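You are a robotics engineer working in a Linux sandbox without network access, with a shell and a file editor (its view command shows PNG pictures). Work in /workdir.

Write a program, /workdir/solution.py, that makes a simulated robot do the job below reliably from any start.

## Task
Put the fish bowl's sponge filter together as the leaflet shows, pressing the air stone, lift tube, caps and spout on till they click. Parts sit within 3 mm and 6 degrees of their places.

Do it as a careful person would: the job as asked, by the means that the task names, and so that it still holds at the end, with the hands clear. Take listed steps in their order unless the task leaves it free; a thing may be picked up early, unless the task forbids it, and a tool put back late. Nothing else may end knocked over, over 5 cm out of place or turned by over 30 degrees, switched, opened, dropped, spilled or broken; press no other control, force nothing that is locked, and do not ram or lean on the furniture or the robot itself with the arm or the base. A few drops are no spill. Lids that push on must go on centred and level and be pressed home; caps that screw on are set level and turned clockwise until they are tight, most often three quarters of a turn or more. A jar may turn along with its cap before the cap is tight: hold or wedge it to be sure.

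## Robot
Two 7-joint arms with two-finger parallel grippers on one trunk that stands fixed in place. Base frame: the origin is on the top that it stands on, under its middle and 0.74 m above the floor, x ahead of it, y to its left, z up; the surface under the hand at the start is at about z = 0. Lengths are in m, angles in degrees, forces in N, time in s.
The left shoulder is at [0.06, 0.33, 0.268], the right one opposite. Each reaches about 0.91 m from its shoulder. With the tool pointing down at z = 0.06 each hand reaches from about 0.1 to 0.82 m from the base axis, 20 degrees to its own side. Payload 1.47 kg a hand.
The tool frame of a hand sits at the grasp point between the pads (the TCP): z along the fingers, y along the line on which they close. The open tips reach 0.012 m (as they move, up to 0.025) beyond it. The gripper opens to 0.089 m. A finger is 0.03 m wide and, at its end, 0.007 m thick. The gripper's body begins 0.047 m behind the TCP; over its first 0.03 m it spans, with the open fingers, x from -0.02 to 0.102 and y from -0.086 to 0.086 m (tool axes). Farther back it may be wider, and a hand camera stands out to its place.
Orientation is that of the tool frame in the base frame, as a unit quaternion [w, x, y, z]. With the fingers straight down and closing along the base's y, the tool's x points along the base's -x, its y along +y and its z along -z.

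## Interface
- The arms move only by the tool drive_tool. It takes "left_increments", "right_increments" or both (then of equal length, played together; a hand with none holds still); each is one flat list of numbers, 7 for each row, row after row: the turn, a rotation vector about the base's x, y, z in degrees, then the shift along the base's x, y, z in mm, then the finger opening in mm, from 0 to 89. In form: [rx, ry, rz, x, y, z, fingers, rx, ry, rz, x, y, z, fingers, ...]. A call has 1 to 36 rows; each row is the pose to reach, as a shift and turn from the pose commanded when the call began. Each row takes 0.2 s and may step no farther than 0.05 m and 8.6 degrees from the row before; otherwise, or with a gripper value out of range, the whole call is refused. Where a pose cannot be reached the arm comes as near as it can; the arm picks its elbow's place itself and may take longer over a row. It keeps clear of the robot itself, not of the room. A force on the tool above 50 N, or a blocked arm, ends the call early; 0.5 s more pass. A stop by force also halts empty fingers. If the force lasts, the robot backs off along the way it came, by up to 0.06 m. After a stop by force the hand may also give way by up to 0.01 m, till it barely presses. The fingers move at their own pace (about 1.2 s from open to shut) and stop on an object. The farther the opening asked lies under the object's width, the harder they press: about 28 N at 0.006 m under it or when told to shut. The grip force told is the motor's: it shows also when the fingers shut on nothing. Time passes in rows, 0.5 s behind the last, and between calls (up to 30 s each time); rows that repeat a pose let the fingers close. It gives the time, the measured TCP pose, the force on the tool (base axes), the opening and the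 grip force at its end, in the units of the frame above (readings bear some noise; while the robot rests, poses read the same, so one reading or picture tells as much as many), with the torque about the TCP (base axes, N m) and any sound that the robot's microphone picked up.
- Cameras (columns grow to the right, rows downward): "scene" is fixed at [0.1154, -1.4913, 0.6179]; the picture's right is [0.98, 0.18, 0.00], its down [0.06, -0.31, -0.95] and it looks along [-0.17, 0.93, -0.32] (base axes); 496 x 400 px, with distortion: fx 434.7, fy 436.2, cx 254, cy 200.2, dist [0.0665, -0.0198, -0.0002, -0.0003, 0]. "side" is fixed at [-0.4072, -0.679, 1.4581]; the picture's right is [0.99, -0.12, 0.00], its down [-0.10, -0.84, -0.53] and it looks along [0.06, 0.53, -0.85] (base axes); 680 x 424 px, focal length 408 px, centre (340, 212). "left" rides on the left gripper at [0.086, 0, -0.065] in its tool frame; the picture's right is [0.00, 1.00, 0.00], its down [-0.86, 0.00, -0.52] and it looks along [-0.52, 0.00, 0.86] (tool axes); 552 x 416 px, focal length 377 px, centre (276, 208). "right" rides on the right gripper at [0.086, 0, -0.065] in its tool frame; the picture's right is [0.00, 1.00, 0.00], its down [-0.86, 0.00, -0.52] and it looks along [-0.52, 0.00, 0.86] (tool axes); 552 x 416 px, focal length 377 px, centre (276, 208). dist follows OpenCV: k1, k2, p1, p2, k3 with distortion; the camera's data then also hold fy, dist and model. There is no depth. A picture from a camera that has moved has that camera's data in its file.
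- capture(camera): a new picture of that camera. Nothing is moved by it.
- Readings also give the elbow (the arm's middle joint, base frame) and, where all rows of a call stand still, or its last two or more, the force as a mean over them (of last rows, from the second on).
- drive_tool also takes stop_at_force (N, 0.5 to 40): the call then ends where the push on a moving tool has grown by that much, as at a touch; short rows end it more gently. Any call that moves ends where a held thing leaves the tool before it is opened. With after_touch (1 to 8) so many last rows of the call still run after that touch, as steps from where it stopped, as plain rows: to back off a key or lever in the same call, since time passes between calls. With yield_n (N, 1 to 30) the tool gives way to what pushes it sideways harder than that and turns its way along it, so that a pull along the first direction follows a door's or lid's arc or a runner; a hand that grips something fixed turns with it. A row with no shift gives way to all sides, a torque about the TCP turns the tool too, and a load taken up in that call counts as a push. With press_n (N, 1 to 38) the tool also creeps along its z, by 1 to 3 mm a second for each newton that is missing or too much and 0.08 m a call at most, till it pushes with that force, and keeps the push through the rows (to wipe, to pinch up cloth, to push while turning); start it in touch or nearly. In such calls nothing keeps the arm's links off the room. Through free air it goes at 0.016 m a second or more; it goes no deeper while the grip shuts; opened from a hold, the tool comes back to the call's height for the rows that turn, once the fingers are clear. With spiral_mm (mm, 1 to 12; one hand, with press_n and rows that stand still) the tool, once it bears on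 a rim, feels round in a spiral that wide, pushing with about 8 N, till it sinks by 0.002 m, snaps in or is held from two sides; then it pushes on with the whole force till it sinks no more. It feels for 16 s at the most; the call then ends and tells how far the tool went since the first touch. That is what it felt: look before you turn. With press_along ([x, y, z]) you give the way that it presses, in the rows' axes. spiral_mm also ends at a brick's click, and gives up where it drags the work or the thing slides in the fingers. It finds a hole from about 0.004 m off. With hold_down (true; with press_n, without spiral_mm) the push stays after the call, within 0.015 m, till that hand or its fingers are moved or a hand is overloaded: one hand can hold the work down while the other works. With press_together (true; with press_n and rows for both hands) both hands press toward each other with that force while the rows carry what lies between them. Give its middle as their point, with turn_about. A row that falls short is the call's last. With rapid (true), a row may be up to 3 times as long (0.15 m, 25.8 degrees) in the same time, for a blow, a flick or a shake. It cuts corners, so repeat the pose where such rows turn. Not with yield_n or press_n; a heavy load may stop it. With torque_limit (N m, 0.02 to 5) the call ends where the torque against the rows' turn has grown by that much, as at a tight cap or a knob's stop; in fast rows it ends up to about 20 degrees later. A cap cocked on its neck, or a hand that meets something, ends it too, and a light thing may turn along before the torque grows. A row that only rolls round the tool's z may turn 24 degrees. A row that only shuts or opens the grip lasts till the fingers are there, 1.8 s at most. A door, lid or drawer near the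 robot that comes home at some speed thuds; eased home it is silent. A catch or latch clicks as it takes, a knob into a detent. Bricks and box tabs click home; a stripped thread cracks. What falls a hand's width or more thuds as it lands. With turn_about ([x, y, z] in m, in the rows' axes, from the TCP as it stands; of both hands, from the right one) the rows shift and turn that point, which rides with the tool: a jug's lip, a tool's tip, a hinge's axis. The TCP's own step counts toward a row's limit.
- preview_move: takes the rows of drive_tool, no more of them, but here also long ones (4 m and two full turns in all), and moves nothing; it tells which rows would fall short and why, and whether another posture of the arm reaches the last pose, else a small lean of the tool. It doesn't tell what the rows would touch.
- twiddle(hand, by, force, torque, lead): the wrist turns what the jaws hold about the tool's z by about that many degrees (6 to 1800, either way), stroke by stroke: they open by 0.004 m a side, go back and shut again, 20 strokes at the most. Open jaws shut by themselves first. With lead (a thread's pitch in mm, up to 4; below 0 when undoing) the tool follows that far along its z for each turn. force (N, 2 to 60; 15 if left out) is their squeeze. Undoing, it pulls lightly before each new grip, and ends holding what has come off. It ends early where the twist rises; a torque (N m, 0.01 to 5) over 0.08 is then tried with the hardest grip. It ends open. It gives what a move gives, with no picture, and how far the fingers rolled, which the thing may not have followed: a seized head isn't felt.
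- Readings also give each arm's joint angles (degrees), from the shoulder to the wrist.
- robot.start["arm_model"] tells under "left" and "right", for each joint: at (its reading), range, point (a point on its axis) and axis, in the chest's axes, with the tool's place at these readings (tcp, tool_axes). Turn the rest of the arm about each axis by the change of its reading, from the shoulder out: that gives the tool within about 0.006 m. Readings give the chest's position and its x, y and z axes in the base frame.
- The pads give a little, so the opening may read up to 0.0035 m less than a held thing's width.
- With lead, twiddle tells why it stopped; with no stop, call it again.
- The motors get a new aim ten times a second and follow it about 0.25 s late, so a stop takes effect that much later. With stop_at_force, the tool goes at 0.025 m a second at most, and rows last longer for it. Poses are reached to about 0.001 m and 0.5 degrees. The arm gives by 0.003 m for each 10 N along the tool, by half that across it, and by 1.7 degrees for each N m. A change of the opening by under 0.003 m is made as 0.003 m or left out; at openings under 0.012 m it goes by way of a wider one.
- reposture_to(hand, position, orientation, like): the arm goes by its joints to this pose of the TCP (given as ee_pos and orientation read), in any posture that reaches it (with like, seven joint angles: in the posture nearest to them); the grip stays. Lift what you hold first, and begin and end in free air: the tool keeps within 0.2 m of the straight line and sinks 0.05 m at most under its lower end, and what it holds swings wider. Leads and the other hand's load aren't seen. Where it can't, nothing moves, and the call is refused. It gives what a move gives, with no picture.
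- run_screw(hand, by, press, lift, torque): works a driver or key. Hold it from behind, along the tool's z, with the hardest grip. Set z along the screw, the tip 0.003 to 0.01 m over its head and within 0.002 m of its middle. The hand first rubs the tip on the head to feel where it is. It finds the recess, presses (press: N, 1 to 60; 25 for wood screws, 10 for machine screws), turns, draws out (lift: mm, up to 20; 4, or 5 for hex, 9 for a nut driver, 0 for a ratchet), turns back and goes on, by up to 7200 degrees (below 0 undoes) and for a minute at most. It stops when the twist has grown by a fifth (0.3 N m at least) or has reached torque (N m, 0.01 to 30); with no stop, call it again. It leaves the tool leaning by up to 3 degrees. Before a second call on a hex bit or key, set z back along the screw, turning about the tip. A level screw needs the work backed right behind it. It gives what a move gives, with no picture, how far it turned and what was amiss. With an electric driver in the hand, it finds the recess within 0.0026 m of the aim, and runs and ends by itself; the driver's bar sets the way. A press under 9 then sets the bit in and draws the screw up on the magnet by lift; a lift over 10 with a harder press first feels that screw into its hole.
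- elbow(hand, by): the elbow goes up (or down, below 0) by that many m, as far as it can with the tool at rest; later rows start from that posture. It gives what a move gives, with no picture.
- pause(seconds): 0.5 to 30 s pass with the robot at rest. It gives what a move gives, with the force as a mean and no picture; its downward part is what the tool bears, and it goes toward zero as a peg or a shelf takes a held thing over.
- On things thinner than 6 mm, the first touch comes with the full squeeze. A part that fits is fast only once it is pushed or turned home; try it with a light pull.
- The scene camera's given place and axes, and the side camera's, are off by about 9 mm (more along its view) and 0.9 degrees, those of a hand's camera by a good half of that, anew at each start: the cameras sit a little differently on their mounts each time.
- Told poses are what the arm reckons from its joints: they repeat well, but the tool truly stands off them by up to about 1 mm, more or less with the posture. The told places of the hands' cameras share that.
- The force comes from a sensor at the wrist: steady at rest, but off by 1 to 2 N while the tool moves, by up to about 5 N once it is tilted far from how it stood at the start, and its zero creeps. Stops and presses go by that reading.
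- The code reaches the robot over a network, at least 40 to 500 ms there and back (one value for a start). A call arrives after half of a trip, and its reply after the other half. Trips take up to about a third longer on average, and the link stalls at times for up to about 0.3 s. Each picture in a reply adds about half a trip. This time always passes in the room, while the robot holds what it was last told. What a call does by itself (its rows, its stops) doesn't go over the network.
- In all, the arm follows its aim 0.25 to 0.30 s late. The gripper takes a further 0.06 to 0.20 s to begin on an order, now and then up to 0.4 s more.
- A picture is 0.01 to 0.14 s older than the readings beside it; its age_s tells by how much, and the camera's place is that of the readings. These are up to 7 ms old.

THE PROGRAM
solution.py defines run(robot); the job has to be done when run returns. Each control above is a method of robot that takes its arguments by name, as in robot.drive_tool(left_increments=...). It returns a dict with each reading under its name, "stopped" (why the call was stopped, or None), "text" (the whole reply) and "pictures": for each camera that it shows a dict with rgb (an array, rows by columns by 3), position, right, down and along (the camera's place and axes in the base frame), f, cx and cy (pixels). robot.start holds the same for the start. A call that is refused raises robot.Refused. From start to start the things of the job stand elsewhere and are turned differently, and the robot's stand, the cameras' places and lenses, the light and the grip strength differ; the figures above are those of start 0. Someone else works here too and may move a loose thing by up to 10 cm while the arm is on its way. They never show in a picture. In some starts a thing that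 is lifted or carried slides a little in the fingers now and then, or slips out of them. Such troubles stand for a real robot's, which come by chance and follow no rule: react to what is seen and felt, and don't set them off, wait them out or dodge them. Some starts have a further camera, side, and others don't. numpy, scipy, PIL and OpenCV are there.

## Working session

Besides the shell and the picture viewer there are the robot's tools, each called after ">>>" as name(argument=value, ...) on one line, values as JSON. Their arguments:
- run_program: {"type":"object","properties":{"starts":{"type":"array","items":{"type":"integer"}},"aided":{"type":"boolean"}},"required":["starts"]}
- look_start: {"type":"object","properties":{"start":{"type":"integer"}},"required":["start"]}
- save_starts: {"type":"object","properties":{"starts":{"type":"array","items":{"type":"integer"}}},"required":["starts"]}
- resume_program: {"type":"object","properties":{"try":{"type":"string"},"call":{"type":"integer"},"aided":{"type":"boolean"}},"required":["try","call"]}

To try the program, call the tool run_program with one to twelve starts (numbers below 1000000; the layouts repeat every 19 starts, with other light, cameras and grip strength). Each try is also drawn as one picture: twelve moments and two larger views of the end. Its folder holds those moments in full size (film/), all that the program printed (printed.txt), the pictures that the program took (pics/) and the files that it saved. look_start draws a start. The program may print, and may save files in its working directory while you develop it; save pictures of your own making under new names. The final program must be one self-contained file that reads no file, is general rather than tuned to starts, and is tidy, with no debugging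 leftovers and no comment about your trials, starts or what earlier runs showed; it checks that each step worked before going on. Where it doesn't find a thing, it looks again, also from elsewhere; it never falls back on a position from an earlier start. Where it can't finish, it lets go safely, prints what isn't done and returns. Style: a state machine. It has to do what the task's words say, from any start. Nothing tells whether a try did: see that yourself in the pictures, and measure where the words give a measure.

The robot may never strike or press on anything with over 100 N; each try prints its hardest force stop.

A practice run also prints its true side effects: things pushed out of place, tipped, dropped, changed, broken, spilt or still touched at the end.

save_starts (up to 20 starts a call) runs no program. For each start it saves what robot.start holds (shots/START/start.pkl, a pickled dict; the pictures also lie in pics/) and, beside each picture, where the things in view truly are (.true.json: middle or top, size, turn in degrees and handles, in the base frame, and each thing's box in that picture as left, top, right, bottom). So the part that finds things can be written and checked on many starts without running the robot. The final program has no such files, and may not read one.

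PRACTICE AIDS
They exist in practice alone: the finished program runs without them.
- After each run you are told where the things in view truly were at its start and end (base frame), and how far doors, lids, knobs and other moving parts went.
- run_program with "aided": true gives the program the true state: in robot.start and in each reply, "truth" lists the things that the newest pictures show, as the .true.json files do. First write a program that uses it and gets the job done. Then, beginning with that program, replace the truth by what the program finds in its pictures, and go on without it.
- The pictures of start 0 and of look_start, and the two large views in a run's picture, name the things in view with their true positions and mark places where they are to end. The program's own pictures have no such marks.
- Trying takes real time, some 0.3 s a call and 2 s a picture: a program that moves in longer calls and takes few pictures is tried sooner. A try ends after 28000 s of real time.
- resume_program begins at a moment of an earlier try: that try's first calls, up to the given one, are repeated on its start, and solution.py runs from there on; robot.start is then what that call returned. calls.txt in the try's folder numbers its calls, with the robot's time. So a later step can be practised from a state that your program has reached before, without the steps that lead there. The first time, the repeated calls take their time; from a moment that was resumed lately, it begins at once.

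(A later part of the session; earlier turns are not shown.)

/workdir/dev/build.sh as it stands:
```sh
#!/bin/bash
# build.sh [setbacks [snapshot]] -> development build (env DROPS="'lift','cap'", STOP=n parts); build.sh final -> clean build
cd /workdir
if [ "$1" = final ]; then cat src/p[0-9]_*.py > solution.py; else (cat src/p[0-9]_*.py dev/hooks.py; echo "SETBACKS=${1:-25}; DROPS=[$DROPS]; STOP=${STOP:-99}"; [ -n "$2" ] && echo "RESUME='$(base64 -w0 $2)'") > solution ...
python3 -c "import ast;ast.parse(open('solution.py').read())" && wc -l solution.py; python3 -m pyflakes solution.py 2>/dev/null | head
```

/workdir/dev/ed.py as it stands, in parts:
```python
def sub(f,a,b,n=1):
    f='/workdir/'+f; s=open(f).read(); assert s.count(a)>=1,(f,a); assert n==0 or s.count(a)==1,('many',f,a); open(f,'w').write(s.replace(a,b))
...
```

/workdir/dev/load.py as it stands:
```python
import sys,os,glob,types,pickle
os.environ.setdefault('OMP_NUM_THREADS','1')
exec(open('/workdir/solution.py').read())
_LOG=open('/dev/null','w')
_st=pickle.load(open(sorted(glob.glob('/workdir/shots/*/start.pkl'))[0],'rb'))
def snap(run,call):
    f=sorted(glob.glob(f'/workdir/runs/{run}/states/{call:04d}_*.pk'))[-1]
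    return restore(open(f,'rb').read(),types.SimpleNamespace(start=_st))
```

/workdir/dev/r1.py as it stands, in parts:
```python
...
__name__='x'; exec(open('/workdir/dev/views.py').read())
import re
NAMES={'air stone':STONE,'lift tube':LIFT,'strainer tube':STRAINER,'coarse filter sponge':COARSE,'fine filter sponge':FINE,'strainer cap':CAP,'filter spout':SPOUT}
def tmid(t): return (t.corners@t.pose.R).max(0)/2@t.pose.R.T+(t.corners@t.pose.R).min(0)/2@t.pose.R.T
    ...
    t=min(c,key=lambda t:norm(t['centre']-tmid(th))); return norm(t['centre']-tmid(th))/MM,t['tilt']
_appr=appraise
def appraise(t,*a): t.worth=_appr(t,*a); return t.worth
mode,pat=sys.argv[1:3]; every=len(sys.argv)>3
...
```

```bash
cd /workdir; cat src/p3_bench.py; cat dev/views.py dev/ed.py
```

```text
# ---------------------------------------------------------------- the workplace

COARSE_RADII = (8, 5, 3, 2)
NEAR_RADII = (14, 9, 5, 3, 2, 2)
FINE_RADII = (5, 3, 2, 2)
WIDE_RADII = (45, 45, 32, 22, 14, 14, 9, 5, 3, 2, 2)


class Bench:
    """What is known of the workplace and of the things on it."""

    def __init__(self, hands):
        self.posts = [Thing(MAST, Pose())] + [Thing(ARM_BASE, Pose(level(hand.chain.shoulder))) for hand in hands]
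        self.board = Thing(BOARD, Pose([0.31, 0, 0]))
        self.leaflets, self.neighbours, self.holders = [], [], []
        self.mat = self.ground = self.foot = None
        self.loose, self.pending, self.fitted = [], [], []
        self.sorted_out = False
        self.let_downs = []

    def things(self, but=None):
        """All that can hide a part from a camera."""
        return [thing for thing in self.surroundings + self.assembly if thing is not None and thing is not but]

    def relief(self, but=None):
        return Relief(self.things(but) + self.neighbours, self.ground.heights)

    def grounds(self):
        """What a part may rest on: the ground alone, and the ground with the holders and the foot on it."""
        props = Relief(self.holders, self.ground.heights)
        if self.foot:
            props.add(FOOT.solids[0], self.foot.pose)
        return [self.ground, props]

    def airspace(self):
        """The relief for ways through the air, with room for what is not known or may have been moved."""
        unknown = 0.22 if self.ground is None else 0.05 if self.sorted_out else 0.115
        return Relief(self.things() + self.pending + self.neighbours, np.full(Relief.SHAPE, unknown, np.float32))

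    @property
    def assembly(self):
        return [self.foot] + self.fitted

    @property
    def surroundings(self):
        return self.posts + self.leaflets + self.holders + self.loose

    def find_furniture(self, views):
        """Finds the board, the leaflet behind it and the neighbouring kit's mat beside it."""
        hand = views[0].hand
        hand.tint = views[len(views) // 2].board_tint(self.board)
        bare = plan_view(views, "board", BOARD_TOP)
        contrast = box_sum(bare, 0.22, 0.52) - 0.9 * box_sum(bare, 0.25, 0.55)
        board = Thing(BOARD, Pose(peaks(contrast, 0.1, -1, 1)[0]))
        if fit([board], views, [], spread_of([0.02, 0.02, 0], [0, 0, 5]), NEAR_RADII) < 0.25:
            raise Trouble("the work board is not to be seen")
        self.board = board
        mat = Thing(MAT, board.pose @ Pose([0, self.mat_edge(views), 0]))
        self.mat, self.ground = mat, Relief([board, mat])
        self.neighbours = [Thing(OTHER_KIT, mat.pose)]
        self.find_leaflet(views)

    def mat_edge(self, views):
        """How far left of the board's middle the mat begins."""
        sides = np.arange(0.26, 0.45, 0.001)
        grid = np.array([[[x, y, BOARD_TOP] for x in np.linspace(-0.09, 0.09, 40)] for y in sides])
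        share = plan_view(views, "mat", BOARD_TOP)[Relief.cells(self.board.pose @ grid)].mean(1)
        return sides[np.argmax(share > 0.4)] if share.max() > 0.4 else sides[-1]

    def find_leaflet(self, views):
        """Finds the leaflet by its lower edge: the longest step from dark to bright behind the board."""
        light = plan_view(views, None, LEAFLET_BASE)
        step = np.clip(np.roll(light, -2, 0) - np.roll(light, 2, 0), 0, 0.5) * (np.roll(light, 2, 0) > 0)
        line = np.linspace(-0.21, 0.21, 70)[:, None] * Y
        poses = [self.board.pose @ Pose([x, y, 0], turn(yaw * Z)) for x in np.arange(0.114, 0.2, 0.002)
                 for y in np.arange(-0.12, 0.12, 0.006) for yaw in np.arange(-10.5, 10.6, 0.75)]
        edges = np.array([pose @ line for pose in poses])
        sharp = np.clip(np.roll(light, -1, 0) - np.roll(light, 1, 0), 0, 0.8)
        pose = poses[int((step + 0.2 * sharp)[Relief.cells(edges)].sum(1).argmax())]
        self.leaflets = [Thing(LEAFLET, pose), Thing(OTHER_LEAFLET, self.mat.pose @ Pose([0.125, 0.02, 0]))]

    def is_by_leaflet(self, thing):
        x, y, _ = (self.leaflets[0].pose.inverse() @ thing.corners).T
        return x.max() > -0.025 and np.abs(y).min() < 0.23

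    def follow_board(self, views):
        """Makes the ground agree with close views, for parts that lie by the board's edge."""
        board = Thing(BOARD, self.board.pose)
        fit([board], views, self.things(), spread_of([0.0015, 0.0015, 0], [0, 0, 0.15]), FINE_RADII)
        self.ground = Relief([board, self.mat])

    def in_area(self, place):
        return 0.04 < place[0] < 0.65 and -0.46 < place[1] < self.mat.pose.p[1] + 0.13

    def candidates(self, kind, views, standing=False):
        """Things of a kind that the views show and that are not known yet, each with its worth."""
        others, grounds = self.things(), self.grounds()
        hiding = [thing for thing in others if thing.kind.colour != "board"]
        if standing:
            chart = np.mean([plan_view(views, kind.colour, z, hiding) for z in (0.04, 0.06, 0.08, 0.1)], axis=0)
            places = peaks(box_sum(chart, 0.012, 0.012), 0.025, 0.45, 5)
        else:
            heights = np.maximum(grounds[-1].heights, BOARD_TOP) + min(kind.radius, kind.length / 2)
            chart = box_sum(plan_view(views, kind.colour, heights, hiding), 1.3 * kind.radius, 1.3 * kind.radius)
            places = blob_middles(chart, 0.3 * kind.radius * kind.length) + peaks(chart, 1.8 * kind.radius, 0.55, 8)
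        found, tried = [], []
        for place in filter(self.in_area, places):
            if all(norm(place - other) > 0.5 * kind.radius for other in tried) and len(tried) < 12:
                tried.append(place)
                upright = [resting(kind, np.eye(3), place, self.ground)] * standing
                found.append(locate(kind, place, views, others, grounds, COARSE_RADII, upright, 2 - standing))
        return found

    def doubt(self, thing):
        """A deduction for a find like those that closer looks did not bear out."""
        return 0.1 * sum(other.kind is thing.kind and norm(other.middle - thing.middle) < 0.015
                         for other in self.let_downs)

    def is_vacant(self, thing):
        return all(norm(level(thing.middle - other.middle)) > 0.8 * max(thing.kind.radius, other.kind.radius)
                   for other in self.loose + self.fitted)

    def find_foot(self, views):
        known, self.foot = self.foot, None
        foot, worth = max(self.candidates(FOOT, views), key=lambda pair: pair[1], default=(None, 0))
        self.foot = foot if worth > 0.45 else known
        if worth <= 0.45:
            raise Trouble("the filter's foot is not to be seen")

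    def find_loose(self, views, wanted):
        """Adds the loose parts that the views show, the plainest first, up to the numbers that are wanted."""
        pool = {}
        for kinds, standing in ((TUBES, True), ((COARSE,), False), ((FINE,), False),
                                (TUBES, False), ((SPOUT,), False), ((CAP,), False), ((STONE,), False)):
            for kind in kinds:
                if self.count(kind) < wanted.count(kind):
                    pool.update(self.candidates(kind, views, standing))
            self.adopt(pool, views, wanted, 0.55)
        self.adopt(pool, views, wanted, 0.36)

    def adopt(self, pool, views, wanted, least):
        """Takes the best finds out of a pool of them; those near each are then weighed anew."""
        while True:
            fitting = [thing for thing, worth in pool.items() if worth - self.doubt(thing) > least
                       and self.count(thing.kind) < wanted.count(thing.kind) and self.is_vacant(thing)]
            if not fitting:
                return
            best = max(fitting, key=lambda thing: pool[thing] - self.doubt(thing))
            self.loose.append(best)
            del pool[best]
            for thing in pool:
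                if (norm(thing.middle - best.middle) < thing.kind.length + best.kind.length
                        and self.count(thing.kind) < wanted.count(thing.kind)):
                    pool[thing] = appraise(thing, views, self.things(), self.grounds(), FINE_RADII)

    def face_inlet(self, views):
        """Turns the foot's frame so that its x points along the air inlet."""
        darkness = []
        for side in (1, -1):
            point = self.foot.pose @ [side * 0.04, 0, 0.012]
            facing = [view for view in views if side * (view.camera.p - point) @ self.foot.pose.R[:, 0] > -0.03]
            darkness.append(np.mean([pick(view.share("dark"), view.project(point)[None, None]).item()
                                     for view in facing] or [0.5]))
        if darkness[1] > darkness[0] + 0.3:
            self.foot.pose = self.foot.pose.turned(180 * Z, self.foot.pose.p)

    def refit_assembly(self, views, hiding=(), shifts=(Pose(),)):
        """Follows the foot, with all that is on it, from guesses at its move. Tells whether it is found."""
        best, found = 0.0, self.assembly

        def attempt(things, shift, reach, turns, radii):
            moved = [Thing(thing.kind, shift @ thing.pose) for thing in things]
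            spread = spread_of([reach, reach, 0.001], [0, 0, turns])
            support = fit(moved, views, self.surroundings + list(hiding), spread, radii)
            return (support, moved) if support > best + 0.02 else (best, found)

        for shift, search in itertools.product(shifts, ((0.002, 2, FINE_RADII), (0.004, 3, NEAR_RADII),
                                                        (0.02, 15, WIDE_RADII))):
            if best < 0.75:
                best, found = attempt(self.assembly, shift, *search)
        for way in (X, -X, Y, -Y):
            if 0.3 < best < 0.7:
                best, found = attempt(found, Pose(0.007 * found[0].pose.R @ way), 0.004, 3, COARSE_RADII)
        if best < 0.45:
            return False
        for thing, new in zip(self.assembly, found):
            thing.pose = new.pose
        return True

    def find_assembly(self, views):
        """Finds the foot with all that is on it, also after it has been moved."""
        if self.refit_assembly(views):
            return
        centre = level(self.foot.pose.p)
        places = peaks(box_sum(plan_view(views, "dark", 0.025), 0.06, 0.08), 0.03, 0.3, 12)
        shifts = [Pose(place - centre).turned(yaw * Z, place) for place in places
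                  if norm(place - centre) < 0.15 for yaw in (0, -20, 20, -40, 40, -60, 60)]
        if not self.refit_assembly(views, shifts=shifts):
            raise Trouble("the filter is not to be seen")

    def settle(self, thing):
        """Takes out the little tilt and height that a fit leaves on a thing which rests on the ground."""
        axis = thing.pose.axis
        for rest in (Z, -Z) + (unit(level(axis)),) * (thing.kind is not STRAINER):
            if angle(axis, rest) < 7:
                thing.pose = thing.pose.turned(swing(axis, rest), thing.middle)
        gap = min((ground.gap(thing.corners) for ground in self.grounds()), key=abs)
        if abs(gap) < 0.0035:
            thing.pose = thing.pose.shifted(-gap * Z)

    def free_spots(self, relief):
        """Places on the bare board with the most room round them."""
        bare = (Relief([self.board]).heights > 0) & (relief.heights < BOARD_TOP + MM)
        room = room_map(~bare)
        chart = np.minimum(room, 0.04) + 0.2 * np.minimum(room_map(relief.heights > 0.05), 0.1)
        return peaks(chart * (room > 0.022), 0.07, 0, 5)

    def count(self, kind):
        return sum(thing.kind is kind for thing in self.loose)

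    def note_holders(self):
        """The lift tube stands on a peg and the strainers stand in a rack; both stay as obstacles."""
        standing = [thing for thing in self.loose if thing.kind in TUBES and thing.pose.axis[2] > 0.9]
        self.holders = [Thing(PEG, Pose(level(thing.middle) + BOARD_TOP * Z)) for thing in standing
                        if thing.kind is LIFT]
        strainers = [level(thing.middle) for thing in standing if thing.kind is STRAINER]
        if len(strainers) == 2:
            self.holders.append(Thing(RACK, Pose(np.mean(strainers, axis=0) + BOARD_TOP * Z,
                                                 turn(heading(strainers[1] - strainers[0]) * Z))))


exec(open('/workdir/dev/load.py').read())
import json
from PIL import Image
def views_of(run,job):
    metas=[]; f=open(f'/workdir/runs/{run}/views.pk','rb')
    while True:
        try: metas.append(pickle.load(f))
        except EOFError: break
    files=sorted(x for x in glob.glob(f'/workdir/runs/{run}/pics/*.png') if not os.path.basename(x).startswith('000'))
    return metas,files
def view(run,job,n):
    metas,files=views_of(run,job); m=metas[n]; h=[h for h in job.hands if h.name==m['hand']][0]
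    d=json.load(open(files[n][:-4]+'.json')); d['rgb']=np.asarray(Image.open(files[n]).convert('RGB'))
    h.rig.readings[h.name+'_gripper_width']=m['width']; load,h.load=h.load,None; v=View(d,h); h.load=load; v.number=n; return v
if __name__=='__main__':
    job=snap('026_start7',59)
    for n in (11,12,13,14):
        v=view('026_start7',job,n); im=np.clip(v.image*v.hand.tint*1.2,0,255).astype(np.uint8)[...,::-1].copy(); im=cv2.resize(im,None,fx=2,fy=2)
        for (x,z),c in (((.499,0),(0,0,255)),((.499,.008),(0,255,0))):
            for y in np.arange(.1,.335,.005):
                p=v.project(np.array([x,y,z]))*2+.5; cv2.circle(im,(int(p[0]),int(p[1])),1,c,-1)
        for sl,c in((.728,(255,0,0)),(.51,(0,255,255)),(.36,(255,0,255))):
            for z in np.arange(0,.2,.005):
                p=v.project(np.array([.499+sl*z,.333,z]))*2+.5; cv2.circle(im,(int(p[0]),int(p[1])),1,c,-1)
        cv2.imwrite(f'/tmp/l{n}.png',im); print(n,(v.camera.p/MM).round())
def sub(f,a,b,n=1):
    f='/workdir/'+f; s=open(f).read(); assert s.count(a)>=1,(f,a); assert n==0 or s.count(a)==1,('many',f,a); open(f,'w').write(s.replace(a,b))
def cut(f,a,b,new):
    """replace from the start of a up to the start of b"""
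    f='/workdir/'+f; s=open(f).read(); i=s.index(a); j=s.index(b,i) if b else len(s); open(f,'w').write(s[:i]+new+s[j:])
G,M,V,B,P,J=['src/p%s.py'%n for n in('0_geometry','1_motion','2_vision','3_bench','4_plan','5_job')]
H='dev/hooks.py'
```

```bash
cd /workdir; cat src/p2_vision.py
```

```text
# ---------------------------------------------------------------- pictures

# Colours as log(red / green), log(blue / green) and log(green), each less that of the bare board.
SHADES = [
    ("board", 0.0, 0.0, 0.05), ("board", -0.07, 0.04, -0.2), ("board", 0.08, -0.15, 0.1),
    ("table", 0.08, -0.04, -0.5), ("table", 0.03, -0.01, -1.1), ("table", 0.25, -0.4, -0.6),
    ("table", -0.05, 0.02, -0.7), ("paper", -0.06, 0.14, 0.15), ("mat", -0.37, 0.17, -0.75),
    ("dark", -0.16, 0.23, -0.5), ("dark", -0.11, 0.21, -1.0), ("dark", -0.09, 0.17, -1.9),
    ("dark", -0.15, 0.22, -0.1),
    ("blue", -0.65, 0.69, -0.4), ("blue", -0.6, 0.65, -1.2), ("pale", -0.4, 0.39, -0.05),
    ("pale", -0.38, 0.38, -0.5), ("green", -0.8, -0.22, -0.2), ("green", -0.7, -0.2, -0.9),
    ("clear", -0.36, -0.12, -0.3), ("clear", -0.4, -0.14, -0.9),
]
BOARD_SHADE = np.array([0.08, -0.18, 5.08])
ALIKE = {"green": ("green", "clear"), "clear": ("green", "clear")}


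def camera_pose(picture):
    u, _, v = np.linalg.svd(np.array([picture[key] for key in ("right", "down", "along")], float).T)
    return Pose(picture["position"], u @ v)


def pick(image, pixels, method=cv2.INTER_LINEAR):
    """Values of an image at pixel places that are given as rows by columns by 2."""
    return cv2.remap(image, np.ascontiguousarray(pixels, np.float32), None, method,
                     borderMode=cv2.BORDER_REPLICATE)


def cut_off(corners, least):
    """Points that span the part of a convex body that lies beyond a least z."""
    kept, lost = corners[corners[:, 2] >= least], corners[corners[:, 2] < least]
    spans = lost[None] - kept[:, None]
    crossings = kept[:, None] + spans * (least - kept[:, None, 2:]) / spans[..., 2:]
    return np.vstack([kept, crossings.reshape(-1, 3)])


class View:
    """A picture of a hand's camera, with where it was taken from."""

    def __init__(self, picture, hand):
        self.hand = hand
        self.tool = camera_pose(picture) @ hand.told_mount.inverse()
        self.focal = float(picture["f"])
        self.centre = np.array([picture["cx"], picture["cy"]], float) - 0.5
        self.image = cv2.GaussianBlur(np.asarray(picture["rgb"], np.float32), (0, 0), 0.7)
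        self.size = np.array(self.image.shape[1::-1])
        self.fingers = Thing(Kind("fingers", "dark", finger_solids(round(hand.width / MM, 1))), self.tool)
        self.links = Thing(Kind("links", "dark", link_solids(round(hand.width / MM))), self.tool)
        self.carried = [Thing(load.kind.pinched(hand.width, load.pose.R[1]), self.tool @ load.pose)
                        for load in [hand.load] if load]
        self.shares = {}

    @property
    def camera(self):
        return self.tool @ self.hand.mount

    def project(self, points):
        local = self.camera.inverse() @ points
        return local[..., :2] / np.maximum(local[..., 2:], 0.01) * self.focal + self.centre

    def rays(self, pixels):
        return np.c_[(pixels - self.centre) / self.focal, np.ones(len(pixels))] @ self.camera.R.T

    def shows(self, pixels, border=3):
        return ((pixels > border) & (pixels < self.size - 1 - border)).all(-1)

    def board_tint(self, board):
        """The gains that give the bare board its usual colour in this camera."""
        grid = np.array(list(itertools.product(np.linspace(-0.1, 0.1, 30), np.linspace(-0.2, 0.2, 60), [0])))
        pixels = self.project(board.pose @ grid + BOARD_TOP * Z)
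        colours = pick(self.image, pixels[self.shows(pixels)][None])[0]
        colours = colours[colours[:, 0] >= np.percentile(colours[:, 0], 45)]
        return np.exp(BOARD_SHADE[2] + np.array([BOARD_SHADE[0], 0, BOARD_SHADE[1]])) / np.median(colours, 0)

    @cached_property
    def labels(self):
        red, green, blue = cv2.split(np.log(cv2.GaussianBlur(self.image, (0, 0), 0.7) * self.hand.tint + 4))
        weights = np.array([1, 1, 0.2], np.float32)
        shade = (np.dstack([red - green, blue - green, green]) - BOARD_SHADE).astype(np.float32) * weights
        known = np.array([row[1:] for row in SHADES], np.float32) * weights
        return (shade @ known.T - (known ** 2).sum(1) / 2).argmax(-1)

    def share(self, colour):
        """How surely each pixel has this colour, from 0 to 1."""
        if colour not in self.shares:
            wanted = np.array([row[0] in ALIKE.get(colour, (colour,)) for row in SHADES], np.float32)
            self.shares[colour] = cv2.GaussianBlur(wanted[self.labels], (0, 0), 0.7)
        return self.shares[colour]

    def mask(self, things, grow=0):
        """The pixels that things cover."""
        mask, back = np.zeros(self.image.shape[:2], np.uint8), self.camera.inverse()
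        for thing in things:
            for solid in thing.kind.solids:
                points = cut_off(back @ thing.pose @ solid.corners, 0.02)
                if len(points):
                    pixels = points[:, :2] / points[:, 2:] * self.focal + self.centre
                    cv2.fillConvexPoly(mask, cv2.convexHull((pixels * 8).astype(np.int32)), 1, shift=3)
        return cv2.dilate(mask, np.ones((2 * grow + 1,) * 2, np.uint8)) > 0

    def blind(self, colour, things, grow):
        """The pixels that tell nothing of a further thing of this colour; it does show before dark ones."""
        backdrops = [thing for thing in things if thing.kind.colour == "dark" and colour not in ("dark", None)]
        blind = self.mask([thing for thing in things if thing not in backdrops], 2)
        blind |= self.mask([self.fingers, self.links], grow)
        return blind | (self.mask(backdrops, 2) & (self.share(colour) < 0.5)) if backdrops else blind

    def depths(self, rays, things):
        """The depth at which each ray first meets one of the things."""
        depths = np.full(len(rays), np.inf)
        eye, lengths = self.camera.p, np.linalg.norm(rays, axis=1)
        for thing in things:
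            back = thing.pose.inverse()
            origin, local = back @ eye, rays @ back.R.T
            for solid in thing.kind.solids:
                way = solid.middle - origin
                near = np.flatnonzero(way @ way - (local @ way / lengths) ** 2 < solid.radius ** 2)
                if len(near):
                    enter, leave = solid.crossing(origin, local[near])
                    depths[near] = np.minimum(depths[near], np.where((enter < leave) & (enter > 0), enter, np.inf))
        return depths

    def contour(self, corners, spacing):
        """Points round the picture of a convex figure, with the outward normals there."""
        pixels = self.project(corners)
        ring = cv2.convexHull(pixels.astype(np.float32), returnPoints=False)[:, 0]
        ring = np.r_[ring, ring[0]]
        sides = np.diff(pixels[ring], axis=0)
        marks = np.r_[0, np.cumsum(np.linalg.norm(sides, axis=1) + 1e-9)]
        count = int(np.clip(marks[-1] / spacing, 10, 120))
        spots = (np.arange(count) + 0.5) * marks[-1] / count
        k = np.searchsorted(marks, spots) - 1
        shares = ((spots - marks[k]) / (marks[k + 1] - marks[k]))[:, None]
        points = corners[ring[k]] * (1 - shares) + corners[ring[k + 1]] * shares
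        return points, sides[k][:, ::-1] * [1, -1] / (marks[k + 1] - marks[k])[:, None]

    def outline(self, thing, others):
        """The visible edges of a thing: points, normals, and which of them lie on its silhouette."""
        eye = thing.pose.inverse() @ self.camera.p
        figures = [(solid.corners, True) for solid in thing.kind.solids]
        figures += [(rim, False) for rim in thing.kind.rims
                    if unit(eye - rim.mean(0))[2] * np.sign(rim[0, 2] - thing.kind.length / 2) > 0.3]
        pieces = [(*self.contour(thing.pose @ corners, 3.5), outer) for corners, outer in figures]
        points, normals = (np.vstack([piece[k] for piece in pieces]) for k in (0, 1))
        outer = np.concatenate([np.full(len(piece[0]), piece[2]) for piece in pieces])
        pixels, depths = self.project(points), (self.camera.inverse() @ points)[:, 2]
        beside = self.rays(pixels + np.where(outer, 1.5, 3)[:, None] * normals)
        own = self.depths(beside, [thing])
        keep = self.shows(pixels) & np.where(outer, np.isinf(own), np.abs(own - depths) < 0.008)
        for rays in (beside, self.rays(pixels - 2 * normals)):
            keep &= self.depths(rays, others) > depths - 0.003
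        hand = [self.links] if thing is self.fingers else [self.links, self.fingers]
        for shift in (-3, 3):
            keep &= self.depths(self.rays(pixels + shift * normals), hand) > depths + 0.012
        return points[keep], normals[keep], outer[keep]

    def edges(self, pixels, normals, outer, colour, radius):
        """How far along each normal the likeliest edge lies, and whether there is one."""
        steps = np.arange(-radius - 3, radius + 3.01, 0.5)
        lines = pixels[:, None] + steps[None, :, None] * normals[:, None]
        along = (normals[:, ::-1] * [1, -1])[:, None]
        profile = sum(pick(self.image, lines + k * along, cv2.INTER_CUBIC) for k in (-1, 0, 1)) / 3
        slope = np.linalg.norm((profile[:, 2:] - profile[:, :-2]) * self.hand.tint, axis=2)[:, 3:-3]
        share = pick(self.share(colour), lines)
        border = np.where(outer[:, None], (0.2 + share[:, :-10]) * (1.2 - share[:, 10:]), 1)
        peak = (slope[:, 1:-1] >= slope[:, :-2]) & (slope[:, 1:-1] >= slope[:, 2:]) & (slope[:, 1:-1] > 2.5)
        score = peak * np.sqrt(slope[:, 1:-1]) * border * np.exp(-0.5 * (steps[5:-5] / radius) ** 2)
        best, row = score.argmax(1), np.arange(len(pixels))
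        before, top, after = (slope[row, best + k] for k in range(3))
        return (steps[5:-5][best] + 0.25 * (before - after) / np.minimum(before - 2 * top + after, -1e-6),
                score.max(1) > 0.3)


def fit(things, views, others, spread, radii, frame=np.eye(3), calibrate=False):
    """Moves things as one till their edges lie on those in the views. Tells what share then do.

    The spread says how far off their pose may be, along and about the frame's axes. The edges are
    sought within each of the radii (pixels) in turn. Calibrating also corrects the camera's mount,
    with the fingers as a further mark.
    """
    hand, count = views[0].hand, 12 + 2 * len(views)
    slack = np.r_[spread[:3], np.radians(spread[3:]), np.repeat([0.012, 0.01], 3) * calibrate,
                  np.full(count - 12, 0.7 if len(views) > 1 else 0)] + 1e-7
    total, support = np.zeros(count), 0.0
    for radius in radii:
        slopes, misses, seen, pivot = [], [], 0, things[0].middle
        for k, view in enumerate(views):
            for figure in things + [view.fingers] * calibrate:
                moves = figure is not view.fingers
                hiding = [other for other in others + things + view.carried if other is not figure] * moves
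                points, normals, outer = view.outline(figure, hiding)
                if len(points) < 5:
                    continue
                pixels = view.project(points) + total[12 + 2 * k:14 + 2 * k] * moves
                miss, found = view.edges(pixels, normals, outer, figure.kind.colour, radius)
                found &= outer | (radius < 10)
                local = view.camera.inverse() @ points
                pull = np.c_[normals, -(normals * local[:, :2]).sum(1) / local[:, 2]] * view.focal / local[:, 2:]
                push = pull @ view.camera.R.T * moves
                rows = np.zeros((len(points), count))
                rows[:, :12] = np.c_[push @ frame, np.cross(points - pivot, push) @ frame,
                                     -pull, -np.cross(local, pull)]
                rows[:, 12 + 2 * k:14 + 2 * k] = normals * moves
                slopes.append(rows[found] * slack)
                misses.append(miss[found])
                seen += len(points)
        if not slopes:
            return 0.0
        slopes, misses, step = np.vstack(slopes), np.concatenate(misses), np.zeros(count)
        for width in (0.7 * radius, 0.4 * radius, 0.3 * radius):
            weighted = slopes.T / (1 + ((misses - slopes @ step) / width) ** 2) / max(1.0, width) ** 2
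            step = np.linalg.solve(weighted @ slopes + np.eye(count), weighted @ misses - total / slack)
        support = float((np.abs(misses - slopes @ step) < 0.9).sum() / seen)
        step *= slack
        total += step
        for thing in things:
            thing.pose = thing.pose.turned(frame @ np.degrees(step[3:6]), pivot).shifted(frame @ step[:3])
        if calibrate:
            hand.mount = hand.mount @ Pose(step[6:9], turn(np.degrees(step[9:12])))
    return support


def spread_of(shift, degrees):
    return np.r_[np.broadcast_to(shift, 3), np.broadcast_to(degrees, 3)].astype(float)


class Patch:
    """The pixels round a place in some views, to weigh guesses at how a thing lies there."""

    def __init__(self, kind, middle, views, others):
        self.parts = []
        reach = np.linalg.norm(kind.corners - kind.middle, axis=1).max() + 0.008
        for view in views:
            distance = norm(middle - view.camera.p)
            hiding = [other for other in others if other.kind.colour in ALIKE.get(kind.colour, (kind.colour,))
                      or (other.kind.colour != "board" and norm(other.middle - view.camera.p) < distance)]
            disc = np.zeros(view.image.shape[:2], np.uint8)
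            cv2.circle(disc, view.project(middle).round().astype(int).tolist(),
                       int(1.1 * view.focal * reach / distance), 1, -1)
            valid = np.flatnonzero((disc > 0) & ~view.blind(kind.colour, hiding, 5))
            self.parts.append((view, valid, view.share(kind.colour).ravel()[valid]))

    def overlap(self, thing):
        """The pixels that both the guess and the colour cover, over those that either does."""
        both, either = 0.0, 30.0
        for view, valid, share in self.parts:
            covered = view.mask([thing]).ravel()[valid]
            both += share[covered].sum()
            either += covered.sum() + share[~covered].sum()
        return float(both / either)


def resting(kind, axes, place, ground):
    """A thing that lies on the ground in this attitude, its middle over the place."""
    thing = Thing(kind, Pose(level(place) - level(axes @ kind.middle), axes))
    thing.pose = thing.pose.shifted(-ground.gap(thing.corners) * Z)
    return thing


def attitudes(kind):
    """The ways that a thing other than a tube may stand or lie."""
    if kind is FOOT:
        return [turn(yaw * Z) for yaw in range(-90, 90, 10)]
    spins = range(0, 360, 30) if kind is SPOUT else [0]
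    rolls = (SPOUT_ROLL, -SPOUT_ROLL) if kind is SPOUT else [0]
    upright = [turn(spin * Z) @ turn(flip * X) for spin in spins for flip in ((0, 180) if kind is SPOUT else [0])]
    lying = [turn(yaw * Z) @ turn(90 * Y) @ turn(roll * Z) for yaw in range(0, 360, 20) for roll in rolls]
    tipped = [turn(30 * toward(yaw)) for yaw in range(0, 360, 60)] if kind in (CAP, COARSE, FINE) else []
    return upright + lying + tipped


def fallen_tubes(kind, place, views, others, props):
    """Ways that a tube may lie or lean near a place, those first whose axis runs best along its colour."""
    shifts = np.array(list(itertools.product(*[np.arange(-0.03, 0.031, 0.005)] * 2, [0])))
    ways = np.array([unit(toward(yaw) + slope * Z) for yaw in range(0, 360, 6) for slope in (0, 0.2, 0.4, 0.7)])
    marks = np.linspace(-0.5, 0.5, 13)[:, None] * kind.length
    lines = (level(place) + shifts[:, None, None] + ways[:, None] * marks).reshape(-1, len(marks), 3)
    lines[..., 2] += kind.radius - props.gaps(lines, [0.004])[0][:, None]
    scores = np.zeros(len(lines))
    for view in views:
        share = np.where(view.blind(kind.colour, [other for other in others if other.kind.colour != "board"], 5),
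                         0.3, view.share(kind.colour)).astype(np.float32)
        share = cv2.GaussianBlur(share, (0, 0), 0.6 * kind.radius * view.focal / norm(place - view.camera.p))
        scores += pick(share, view.project(lines).reshape(len(shifts), -1, 2)).reshape(lines.shape[:2]).mean(1)
    return [Thing(kind, Pose(line[0], turn(swing(Z, line[-1] - line[0])))) for line in lines[np.argsort(-scores)[:400]]]


def guesses_at(kind, place, views, others, grounds):
    """Ways that a thing may rest at a place, the likeliest first."""
    if kind in TUBES:
        return fallen_tubes(kind, place, views, others, grounds[-1])
    starts = [resting(kind, axes, place, ground) for ground in grounds for axes in attitudes(kind)]
    patch = Patch(kind, np.mean([start.middle for start in starts], axis=0), views, others)
    return sorted(starts, key=patch.overlap, reverse=True)


def differ(a, b):
    """Whether two guesses at a thing lie too far apart to end in the same fit."""
    degrees = angle(a.pose.axis, b.pose.axis)
    if a.kind in TUBES:
        return min(degrees, 180 - degrees) > 14 or norm(a.middle - b.middle) > 0.012
    return (degrees > 25 or abs(a.middle[2] - b.middle[2]) > 0.01
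            or (a.kind in (SPOUT, FOOT) and angle(a.pose.R[:, 0], b.pose.R[:, 0]) > 50))


def appraise(thing, views, others, grounds, radii):
    """Fits a guess to the views. Tells from 0 to 1 how well it then explains them and rests on something."""
    kind = thing.kind
    support = fit([thing], views, others, spread_of([0.02, 0.02, 0.004], [1, 1, 25] if kind is FOOT else 25), radii)
    afloat = max(0.0, min(abs(ground.gap(thing.pose @ kind_skin(kind))) for ground in grounds) - 0.004) / 0.05
    askew = 0.06 * (7 < thing.tilt % 90 < 83)
    return Patch(kind, thing.middle, views, others).overlap(thing) * (0.5 + 0.5 * support) - afloat - askew


def locate(kind, place, views, others, grounds, radii, guesses=(), tries=7):
    """The best fit of a thing near a place, with its worth."""
    chosen = [Thing(kind, guess.pose) for guess in guesses]
    for start in guesses_at(kind, place, views, others, grounds) if len(chosen) < tries else []:
        if len(chosen) < tries and all(differ(start, other) for other in chosen):
            chosen.append(start)
    return max(((thing, appraise(thing, views, others, grounds, radii)) for thing in chosen), key=lambda pair: pair[1])


def marking(thing, views):
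    """How much greener a tube looks at its mark than just above that, where it is clear or has slots."""
    pose, steps = thing.pose, []
    for view in views:
        facing = thing.kind.radius * unit(np.cross(np.cross(pose.axis, view.camera.p - pose.p), pose.axis))
        ring = np.array([turn(degrees * pose.axis) @ facing for degrees in range(-50, 51, 10)])
        band = pose.p + ring + (thing.kind.mark + np.arange(8) * MM)[:, None, None] * pose.axis
        colours = [pick(view.image, view.project(band + above * pose.axis)) * view.hand.tint for above in (0, 0.01)]
        steps.append(np.subtract(*[np.log(np.percentile(np.maximum(c[..., 1] - c[..., 0], 0), 30) + 8) for c in colours]))
    return float(np.mean(steps))


def hollowness(thing, views):
    """How much darker than its margin the middle of a thing's lower end looks; None if it isn't seen."""
    kind, end = thing.kind, thing.pose
    view = max(views, key=lambda view: -unit(view.camera.p - end.p) @ end.axis)
    sight = unit(view.camera.p - end.p)
    if -sight @ end.axis < 0.3:
        return None
    across = unit(np.cross(end.axis, sight))
    middles = np.array([end.p + a * across + b * np.cross(end.axis, across)
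                        for a in np.linspace(-0.0007, 0.0007, 5) for b in np.linspace(-0.0012, 0.0012, 5)])
    reach = 0.55 * kind.socket + 0.45 * kind.radius
    left, middle, right = (pick(view.image, view.project(middles + side * reach * across)[None])[0].sum(1) + 10
                           for side in (-1, 0, 1))
    return float(np.log(np.minimum(left, right) / middle).max())


def plan_view(views, colour, height, hiding=()):
    """A map of where the views see a colour at a height, or a map of heights; with no colour, of their brightness."""
    places = Relief.places(*np.indices(Relief.SHAPE)) + np.asarray(height)[..., None] * Z
    votes, lookers = np.zeros(Relief.SHAPE, np.float32), np.zeros(Relief.SHAPE, np.float32)
    for view in views:
        pixels = view.project(places)
        hidden = view.blind(colour, hiding, 8 if view.hand.calibrated else 25) | view.mask(view.carried, 8)
        seen = view.shows(pixels) * pick((~hidden).astype(np.float32), pixels)
        votes += seen * pick(view.share(colour) if colour else np.log(view.image[..., 1] + 4), pixels)
        lookers += seen
    return np.where(lookers > 0.5, votes / np.maximum(lookers, 0.5), 0).astype(np.float32)


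def box_sum(chart, length, breadth):
    """The mean of a map over a box round each cell."""
    return cv2.blur(chart, (int(breadth / Relief.CELL) | 1, int(length / Relief.CELL) | 1))


def room_map(taken):
    """How far each cell of a map is from the nearest one that is taken."""
    return cv2.distanceTransform((~taken).astype(np.uint8), cv2.DIST_L2, 3) * Relief.CELL


def peaks(chart, apart, least, most):
    """The places of a map's highest tops."""
    chart, found = chart.copy(), []
    while len(found) < most and chart.max() > least:
        row, column = np.unravel_index(chart.argmax(), chart.shape)
        found.append(Relief.places(row, column))
        cv2.circle(chart, (int(column), int(row)), int(apart / Relief.CELL), 0, -1)
    return found


def blob_middles(chart, least_area):
    count, _, stats, middles = cv2.connectedComponentsWithStats((chart > 0.5).astype(np.uint8))
    return [Relief.places(*middles[k][::-1]) for k in range(1, count)
            if stats[k, cv2.CC_STAT_AREA] * Relief.CELL ** 2 > least_area]
```

```bash
cd /workdir; python3 - <<'E'
exec(open('dev/ed.py').read())
sub('dev/r1.py',"import re\n","import re,tempfile\nos.chdir(tempfile.mkdtemp()); os.makedirs('states'); os.makedirs('ov')\n")
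E
dev/build.sh; ls runs | tail -30; (timeout 550 python3 dev/r1.py sort '026_*' > /tmp/s26.txt 2>&1 & timeout 550 python3 dev/r1.py sort '031_*' > /tmp/s31.txt 2>&1; wait); cat /tmp/s26.txt /tmp/s31.txt
```

```text
2551 solution.py
024_start15
024_start16
024_start17
024_start18
024_start2
024_start6
024_start7
024_start8
025_start7
026_start0
026_start1
026_start10
026_start12
026_start13
026_start15
026_start3
026_start4
026_start5
026_start6
026_start7
026_start9
027_start7
028_start7
029_start7
030_start26
030_start7
031_start19
031_start20
031_start22
031_start24
026_start0 44 11 / 11 3s []
026_start1 44 11 / 11 2s []
026_start10 41 11 / 11 2s ['air st w0.54 e1 t89/90']
026_start10 368 6 / 6 2s []
026_start12 41 11 / 11 2s []
026_start12 322 6 / 6 2s []
026_start13 44 11 / 11 2s ['coarse w0.80 e7 t1/0']
026_start15 44 11 / 11 2s ['air st w0.51 e2 t86/90']
026_start3 44 11 / 11 3s ['cap w0.55 e8 t100/0']
026_start4 43 11 / 11 2s []
026_start5 44 11 / 11 2s []
026_start6 44 11 / 11 2s []
026_start6 73 11 / 11 3s []
026_start7 43 11 / 11 2s ['air st w0.63 e6 t73/91']
026_start7 143 11 / 11 3s []
026_start7 294 11 / 11 3s []
026_start7 420 11 / 11 3s []
026_start7 532 11 / 11 3s []
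026_start9 43 11 / 11 2s []
031_start19 44 11 / 11 3s []
031_start19 143 10 / 10 6s ['lift t w0.75 e2 t91/90']
031_start19 344 9 / 9 4s ['strain w0.76 e2 t67/112']
031_start19 388 9 / 9 4s ['strain w0.84 e3 t92/92']
031_start20 49 11 / 11 2s []
031_start20 217 10 / 10 3s []
031_start20 323 9 / 9 4s ['strain w0.60 e3 t93/92']
031_start20 341 9 / 9 4s ['strain w0.61 e2 t94/92']
031_start20 359 9 / 9 4s ['strain w0.63 e2 t93/92']
031_start20 377 9 / 9 4s ['strain w0.61 e2 t94/92']
031_start20 395 9 / 9 4s ['strain w0.61 e2 t93/92']
031_start20 413 9 / 9 4s ['strain w0.63 e2 t93/92']
031_start20 431 9 / 9 4s ['strain w0.61 e3 t94/92']
031_start22 44 11 / 11 4s ['cap w0.67 e6 t34/0']
031_start22 186 10 / 10 4s ['cap w0.71 e6 t27/0']
031_start24 44 11 / 11 2s []
031_start24 170 10 / 10 3s []
031_start24 249 9 / 9 5s ['strain w0.70 e5 t60/90']
031_start24 267 9 / 9 4s ['strain w0.75 e8 t81/90']
031_start24 286 9 / 9 4s ['strain w0.88 e2 t90/90']
```

```bash
cd /workdir; (timeout 560 python3 dev/r1.py insp '026_*' > /tmp/i26.txt 2>&1 & (timeout 280 python3 dev/r1.py tubes '031_*' all > /tmp/t31.txt 2>&1;  timeout 270 python3 dev/r1.py tubes '026_*' all > /tmp/t26.txt 2>&1); wait); cat /tmp/i26.txt; echo; cat /tmp/t31.txt; echo; cat /tmp/t26.txt
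```

```text
Traceback (most recent call last):
  File "/workdir/dev/r1.py", line 35, in <module>
    try: job.inspect(); msg=''
         ~~~~~~~~~~~^^
  File "<string>", line 2525, in g
  File "<string>", line 2517, in _snap
_pickle.PicklingError: Can't pickle <function <lambda> at 0x7f0b4bbc6160>: import of module 'x' failed

Traceback (most recent call last):
  File "/workdir/dev/r1.py", line 35, in <module>
    try: job.inspect(); msg=''
         ~~~~~~~~~~~^^
  File "<string>", line 2525, in g
  File "<string>", line 2517, in _snap
_pickle.PicklingError: Can't pickle <function <lambda> at 0x7f35cef62020>: import of module 'x' failed

Traceback (most recent call last):
  File "/workdir/dev/r1.py", line 35, in <module>
    try: job.inspect(); msg=''
         ~~~~~~~~~~~^^
  File "<string>", line 2525, in g
  File "<string>", line 2517, in _snap
_pickle.PicklingError: Can't pickle <function <lambda> at 0x7f7f559d2020>: import of module 'x' failed
```

```bash
cd /workdir; python3 - <<'E'
exec(open('dev/ed.py').read())
sub('dev/r1.py',"_appr=appraise\n","_snap=lambda job:b''; _draw=lambda *a:_VIEWS.clear()\n_appr=appraise\n")
E
(timeout 560 python3 dev/r1.py insp '026_*' > /tmp/i26.txt 2>&1 & (timeout 280 python3 dev/r1.py tubes '031_*' all > /tmp/t31.txt 2>&1;  timeout 270 python3 dev/r1.py tubes '026_*' all > /tmp/t26.txt 2>&1); wait); cat /tmp/i26.txt; echo; cat /tmp/t31.txt; echo; cat /tmp/t26.txt
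```

```text
026_start0 450 cap w0.66 e2.7 t14/0  0.3s
026_start13 640 cap w0.64 e2.8 t14/0  0.3s
026_start7 126 air stone w0.13 e17.6 t90/90 TROUBLE 0.2s
026_start9 539 cap w0.69 e3.0 t12/0  0.2s

031_start19 99 lift tube w0.70 e1.0 t0/0  mark 0.59 0.01 0.3s
031_start19 143 lift tube w0.76 e1.9 t90/90  mark 0.28 -0.30 0.3s
031_start19 172 lift tube w0.74 e1.2 t90/90  mark 0.30 0.02 0.3s
031_start19 297 strainer tube w0.82 e1.4 t0/0  mark 0.23 -0.01 0.3s
031_start19 344 strainer tube w0.72 e2.2 t114/112  mark 0.33 -0.08 0.3s
031_start19 372 strainer tube w0.76 e1.5 t93/92  mark 0.43 0.12 0.3s
031_start19 388 strainer tube w0.83 e1.6 t0/0  mark 0.17 0.06 0.3s
031_start20 166 lift tube w0.75 e0.9 t0/0  mark 0.55 0.01 0.3s
031_start20 217 lift tube w0.76 e1.3 t0/0  mark 0.18 0.00 0.3s
031_start20 283 strainer tube w0.79 e1.7 t0/0  mark 0.27 0.01 0.3s
031_start20 323 strainer tube w0.18 e7.4 t93/92 TROUBLE mark -0.01 0.01 0.3s
031_start20 341 strainer tube w0.18 e2.1 t94/92 TROUBLE mark 0.03 -0.11 0.3s
031_start20 359 strainer tube w0.20 e1.5 t93/92 TROUBLE mark 0.49 -0.09 0.3s
031_start20 377 strainer tube w0.19 e21.5 t86/92 TROUBLE mark -1.29 -0.04 0.2s
031_start20 395 strainer tube w0.17 e21.3 t86/92 TROUBLE mark -1.34 0.00 0.3s
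031_start20 413 strainer tube w0.48 e2.0 t92/92  mark 0.33 0.09 0.3s
031_start20 437 strainer tube w0.08 e33.8 t89/92 TROUBLE mark -0.04 1.10 0.2s
031_start22 141 lift tube w0.63 e4.3 t0/0  mark -0.05 0.06 0.3s
031_start22 186 lift tube w0.73 e1.6 t0/0  mark 0.23 -0.03 0.2s
031_start22 227 strainer tube w0.86 e1.5 t0/0  mark 0.36 0.09 0.3s
031_start24 122 lift tube w0.72 e1.4 t0/0  mark 0.77 -0.02 0.3s
031_start24 170 lift tube w0.77 e1.9 t0/0  mark 0.62 0.03 0.3s
031_start24 207 strainer tube w0.85 e1.8 t0/0  mark 0.31 0.05 0.3s
031_start24 249 strainer tube w0.78 e1.9 t90/90  mark 0.16 0.06 0.3s
031_start24 267 strainer tube w0.82 e1.8 t90/90  mark 0.26 0.02 0.3s
031_start24 286 strainer tube w0.72 e1.8 t0/0  mark 0.34 0.03 0.3s

026_start0 102 lift tube w0.71 e1.6 t0/0  mark 0.66 0.05 0.3s
026_start0 152 strainer tube w0.87 e1.1 t0/0  mark 0.06 0.06 0.3s
026_start0 206 strainer tube w0.84 e1.8 t0/0  mark 0.14 0.08 0.3s
026_start1 135 lift tube w0.68 e2.5 t0/0  mark 0.47 0.00 0.3s
026_start1 175 strainer tube w0.80 e1.7 t0/0  mark 0.26 -0.02 0.3s
026_start1 225 strainer tube w0.82 e2.1 t0/0  mark 0.29 -0.01 0.3s
026_start10 111 lift tube w0.85 e1.3 t0/0  mark 0.54 0.05 0.3s
026_start10 177 strainer tube w0.83 e1.2 t0/0  mark 0.23 -0.01 0.3s
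026_start10 229 strainer tube w0.80 e1.2 t0/0  mark 0.37 -0.02 0.3s
026_start12 93 lift tube w0.76 e0.7 t0/0  mark 0.48 0.03 0.3s
026_start12 138 strainer tube w0.82 e1.3 t0/0  mark 0.35 0.03 0.3s
026_start12 179 strainer tube w0.81 e1.5 t0/0  mark 0.31 0.05 0.3s
026_start13 202 lift tube w0.70 e1.1 t0/0  mark 0.63 0.00 0.3s
026_start13 244 strainer tube w0.82 e2.5 t0/0  mark 0.26 -0.03 0.3s
026_start13 370 strainer tube w0.80 e2.2 t0/0  mark 0.33 -0.01 0.3s
026_start15 163 lift tube w0.66 e1.7 t0/0  mark 0.28 0.03 0.2s
026_start15 202 strainer tube w0.80 e2.6 t0/0  mark 0.25 -0.01 0.3s
026_start15 254 strainer tube w0.76 e2.2 t0/0  mark 0.21 0.01 0.3s
026_start3 133 lift tube w0.77 e2.1 t0/0  mark 0.65 -0.01 0.3s
026_start3 198 strainer tube w0.83 e1.5 t0/0  mark 0.23 0.03 0.3s
026_start3 261 strainer tube w0.79 e1.6 t0/0  mark 0.26 0.02 0.3s
026_start4 124 lift tube w0.75 e0.5 t0/0  mark 0.52 0.00 0.3s
026_start4 190 strainer tube w0.86 e1.2 t0/0  mark 0.37 -0.01 0.3s
026_start4 221 strainer tube w0.80 e1.3 t0/0  mark 0.42 0.01 0.3s
026_start5 128 lift tube w0.70 e0.2 t0/0  mark 0.71 -0.02 0.3s
026_start5 169 strainer tube w0.87 e1.0 t0/0  mark 0.24 0.01 0.3s
026_start5 202 strainer tube w0.84 e1.0 t0/0  mark 0.23 0.06 0.3s
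026_start6 127 lift tube w0.81 e1.1 t0/0  mark 0.76 0.01 0.3s
026_start6 167 strainer tube w0.85 e1.5 t0/0  mark 0.30 0.04 0.3s
026_start6 263 strainer tube w0.85 e1.1 t0/0  mark 0.40 0.03 0.3s
026_start9 121 lift tube w0.75 e1.4 t0/0  mark 0.46 0.01 0.3s
026_start9 211 strainer tube w0.84 e1.8 t0/0  mark 0.24 0.06 0.3s
026_start9 327 strainer tube w0.83 e1.9 t0/0  mark 0.25 0.03 0.3s
```

```bash
cd /workdir; grep -n -A8 "^INSPECT.*call 323 \|^INSPECT.*call 359" runs/031_start20/log.txt | cut -c1-200; cat dev/mont.py
```

```text
323:INSPECT  [t 561 call 323 pic 54 right] strainer tube
324-    locate strainer tube [422.8, 54.8, 20.9] tilt 95 worth 0.12
325-  TROUBLE the strainer tube is not where it was seen
326-    truth [([415.0, 80.0, 55.0], 0, -90.0), ([430.0, 51.0, 18.0], 92, 80.0)]
327-RECOVER  [t 574 call 329 pic 56 right] strainer tube
328-SURVEY  [t 574 call 329 pic 56 right] strainer tube
329-      reposture
330-SORT_OUT  [t 591 call 341 pic 59 right] strainer tube
331-    fit foot 3 v [56, 57, 58] sup 0.87 d [0.1, -0.2, -0.1] r [-0.0, -0.0, -0.1]
--
345:INSPECT  [t 620 call 359 pic 64 right] strainer tube
346-    locate strainer tube [431.2, 51.9, 16.9] tilt 91 worth 0.19
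347-  TROUBLE the strainer tube is not where it was seen
348-    truth [([415.0, 80.0, 55.0], 0, -90.0), ([430.0, 51.0, 18.0], 92, 80.0)]
349-RECOVER  [t 633 call 365 pic 66 right] strainer tube
350-SURVEY  [t 633 call 365 pic 66 right] strainer tube
351-      reposture
352-SORT_OUT  [t 650 call 377 pic 69 right] strainer tube
353-    fit foot 3 v [66, 67, 68] sup 0.81 d [0.0, 0.1, -0.4] r [-0.0, -0.0, -0.2]
import sys
from PIL import Image, ImageDraw
# mont.py out cols scale files...
out=sys.argv[1]; cols=int(sys.argv[2]); sc=float(sys.argv[3]); fs=sys.argv[4:]
ims=[Image.open(f).convert('RGB') for f in fs]
ims=[i.resize((int(i.size[0]*sc),int(i.size[1]*sc)),Image.LANCZOS) for i in ims]
W=max(i.size[0] for i in ims);H=max(i.size[1] for i in ims)
M=Image.new('RGB',(W*cols,H*((len(ims)+cols-1)//cols)))
for k,i in enumerate(ims):
    ImageDraw.Draw(i).text((3,3),'/'.join(fs[k].split('/')[-3:]).replace('/pics',''),fill=(255,255,0))
    M.paste(i,((k%cols)*W,(k//cols)*H))
M.save(out)
```

```bash
cd /workdir; python3 dev/mont.py /tmp/m.png 3 0.9 runs/031_start20/ov/{054,055,057,064,065,070}.jpg
```

```text
(no output)
```

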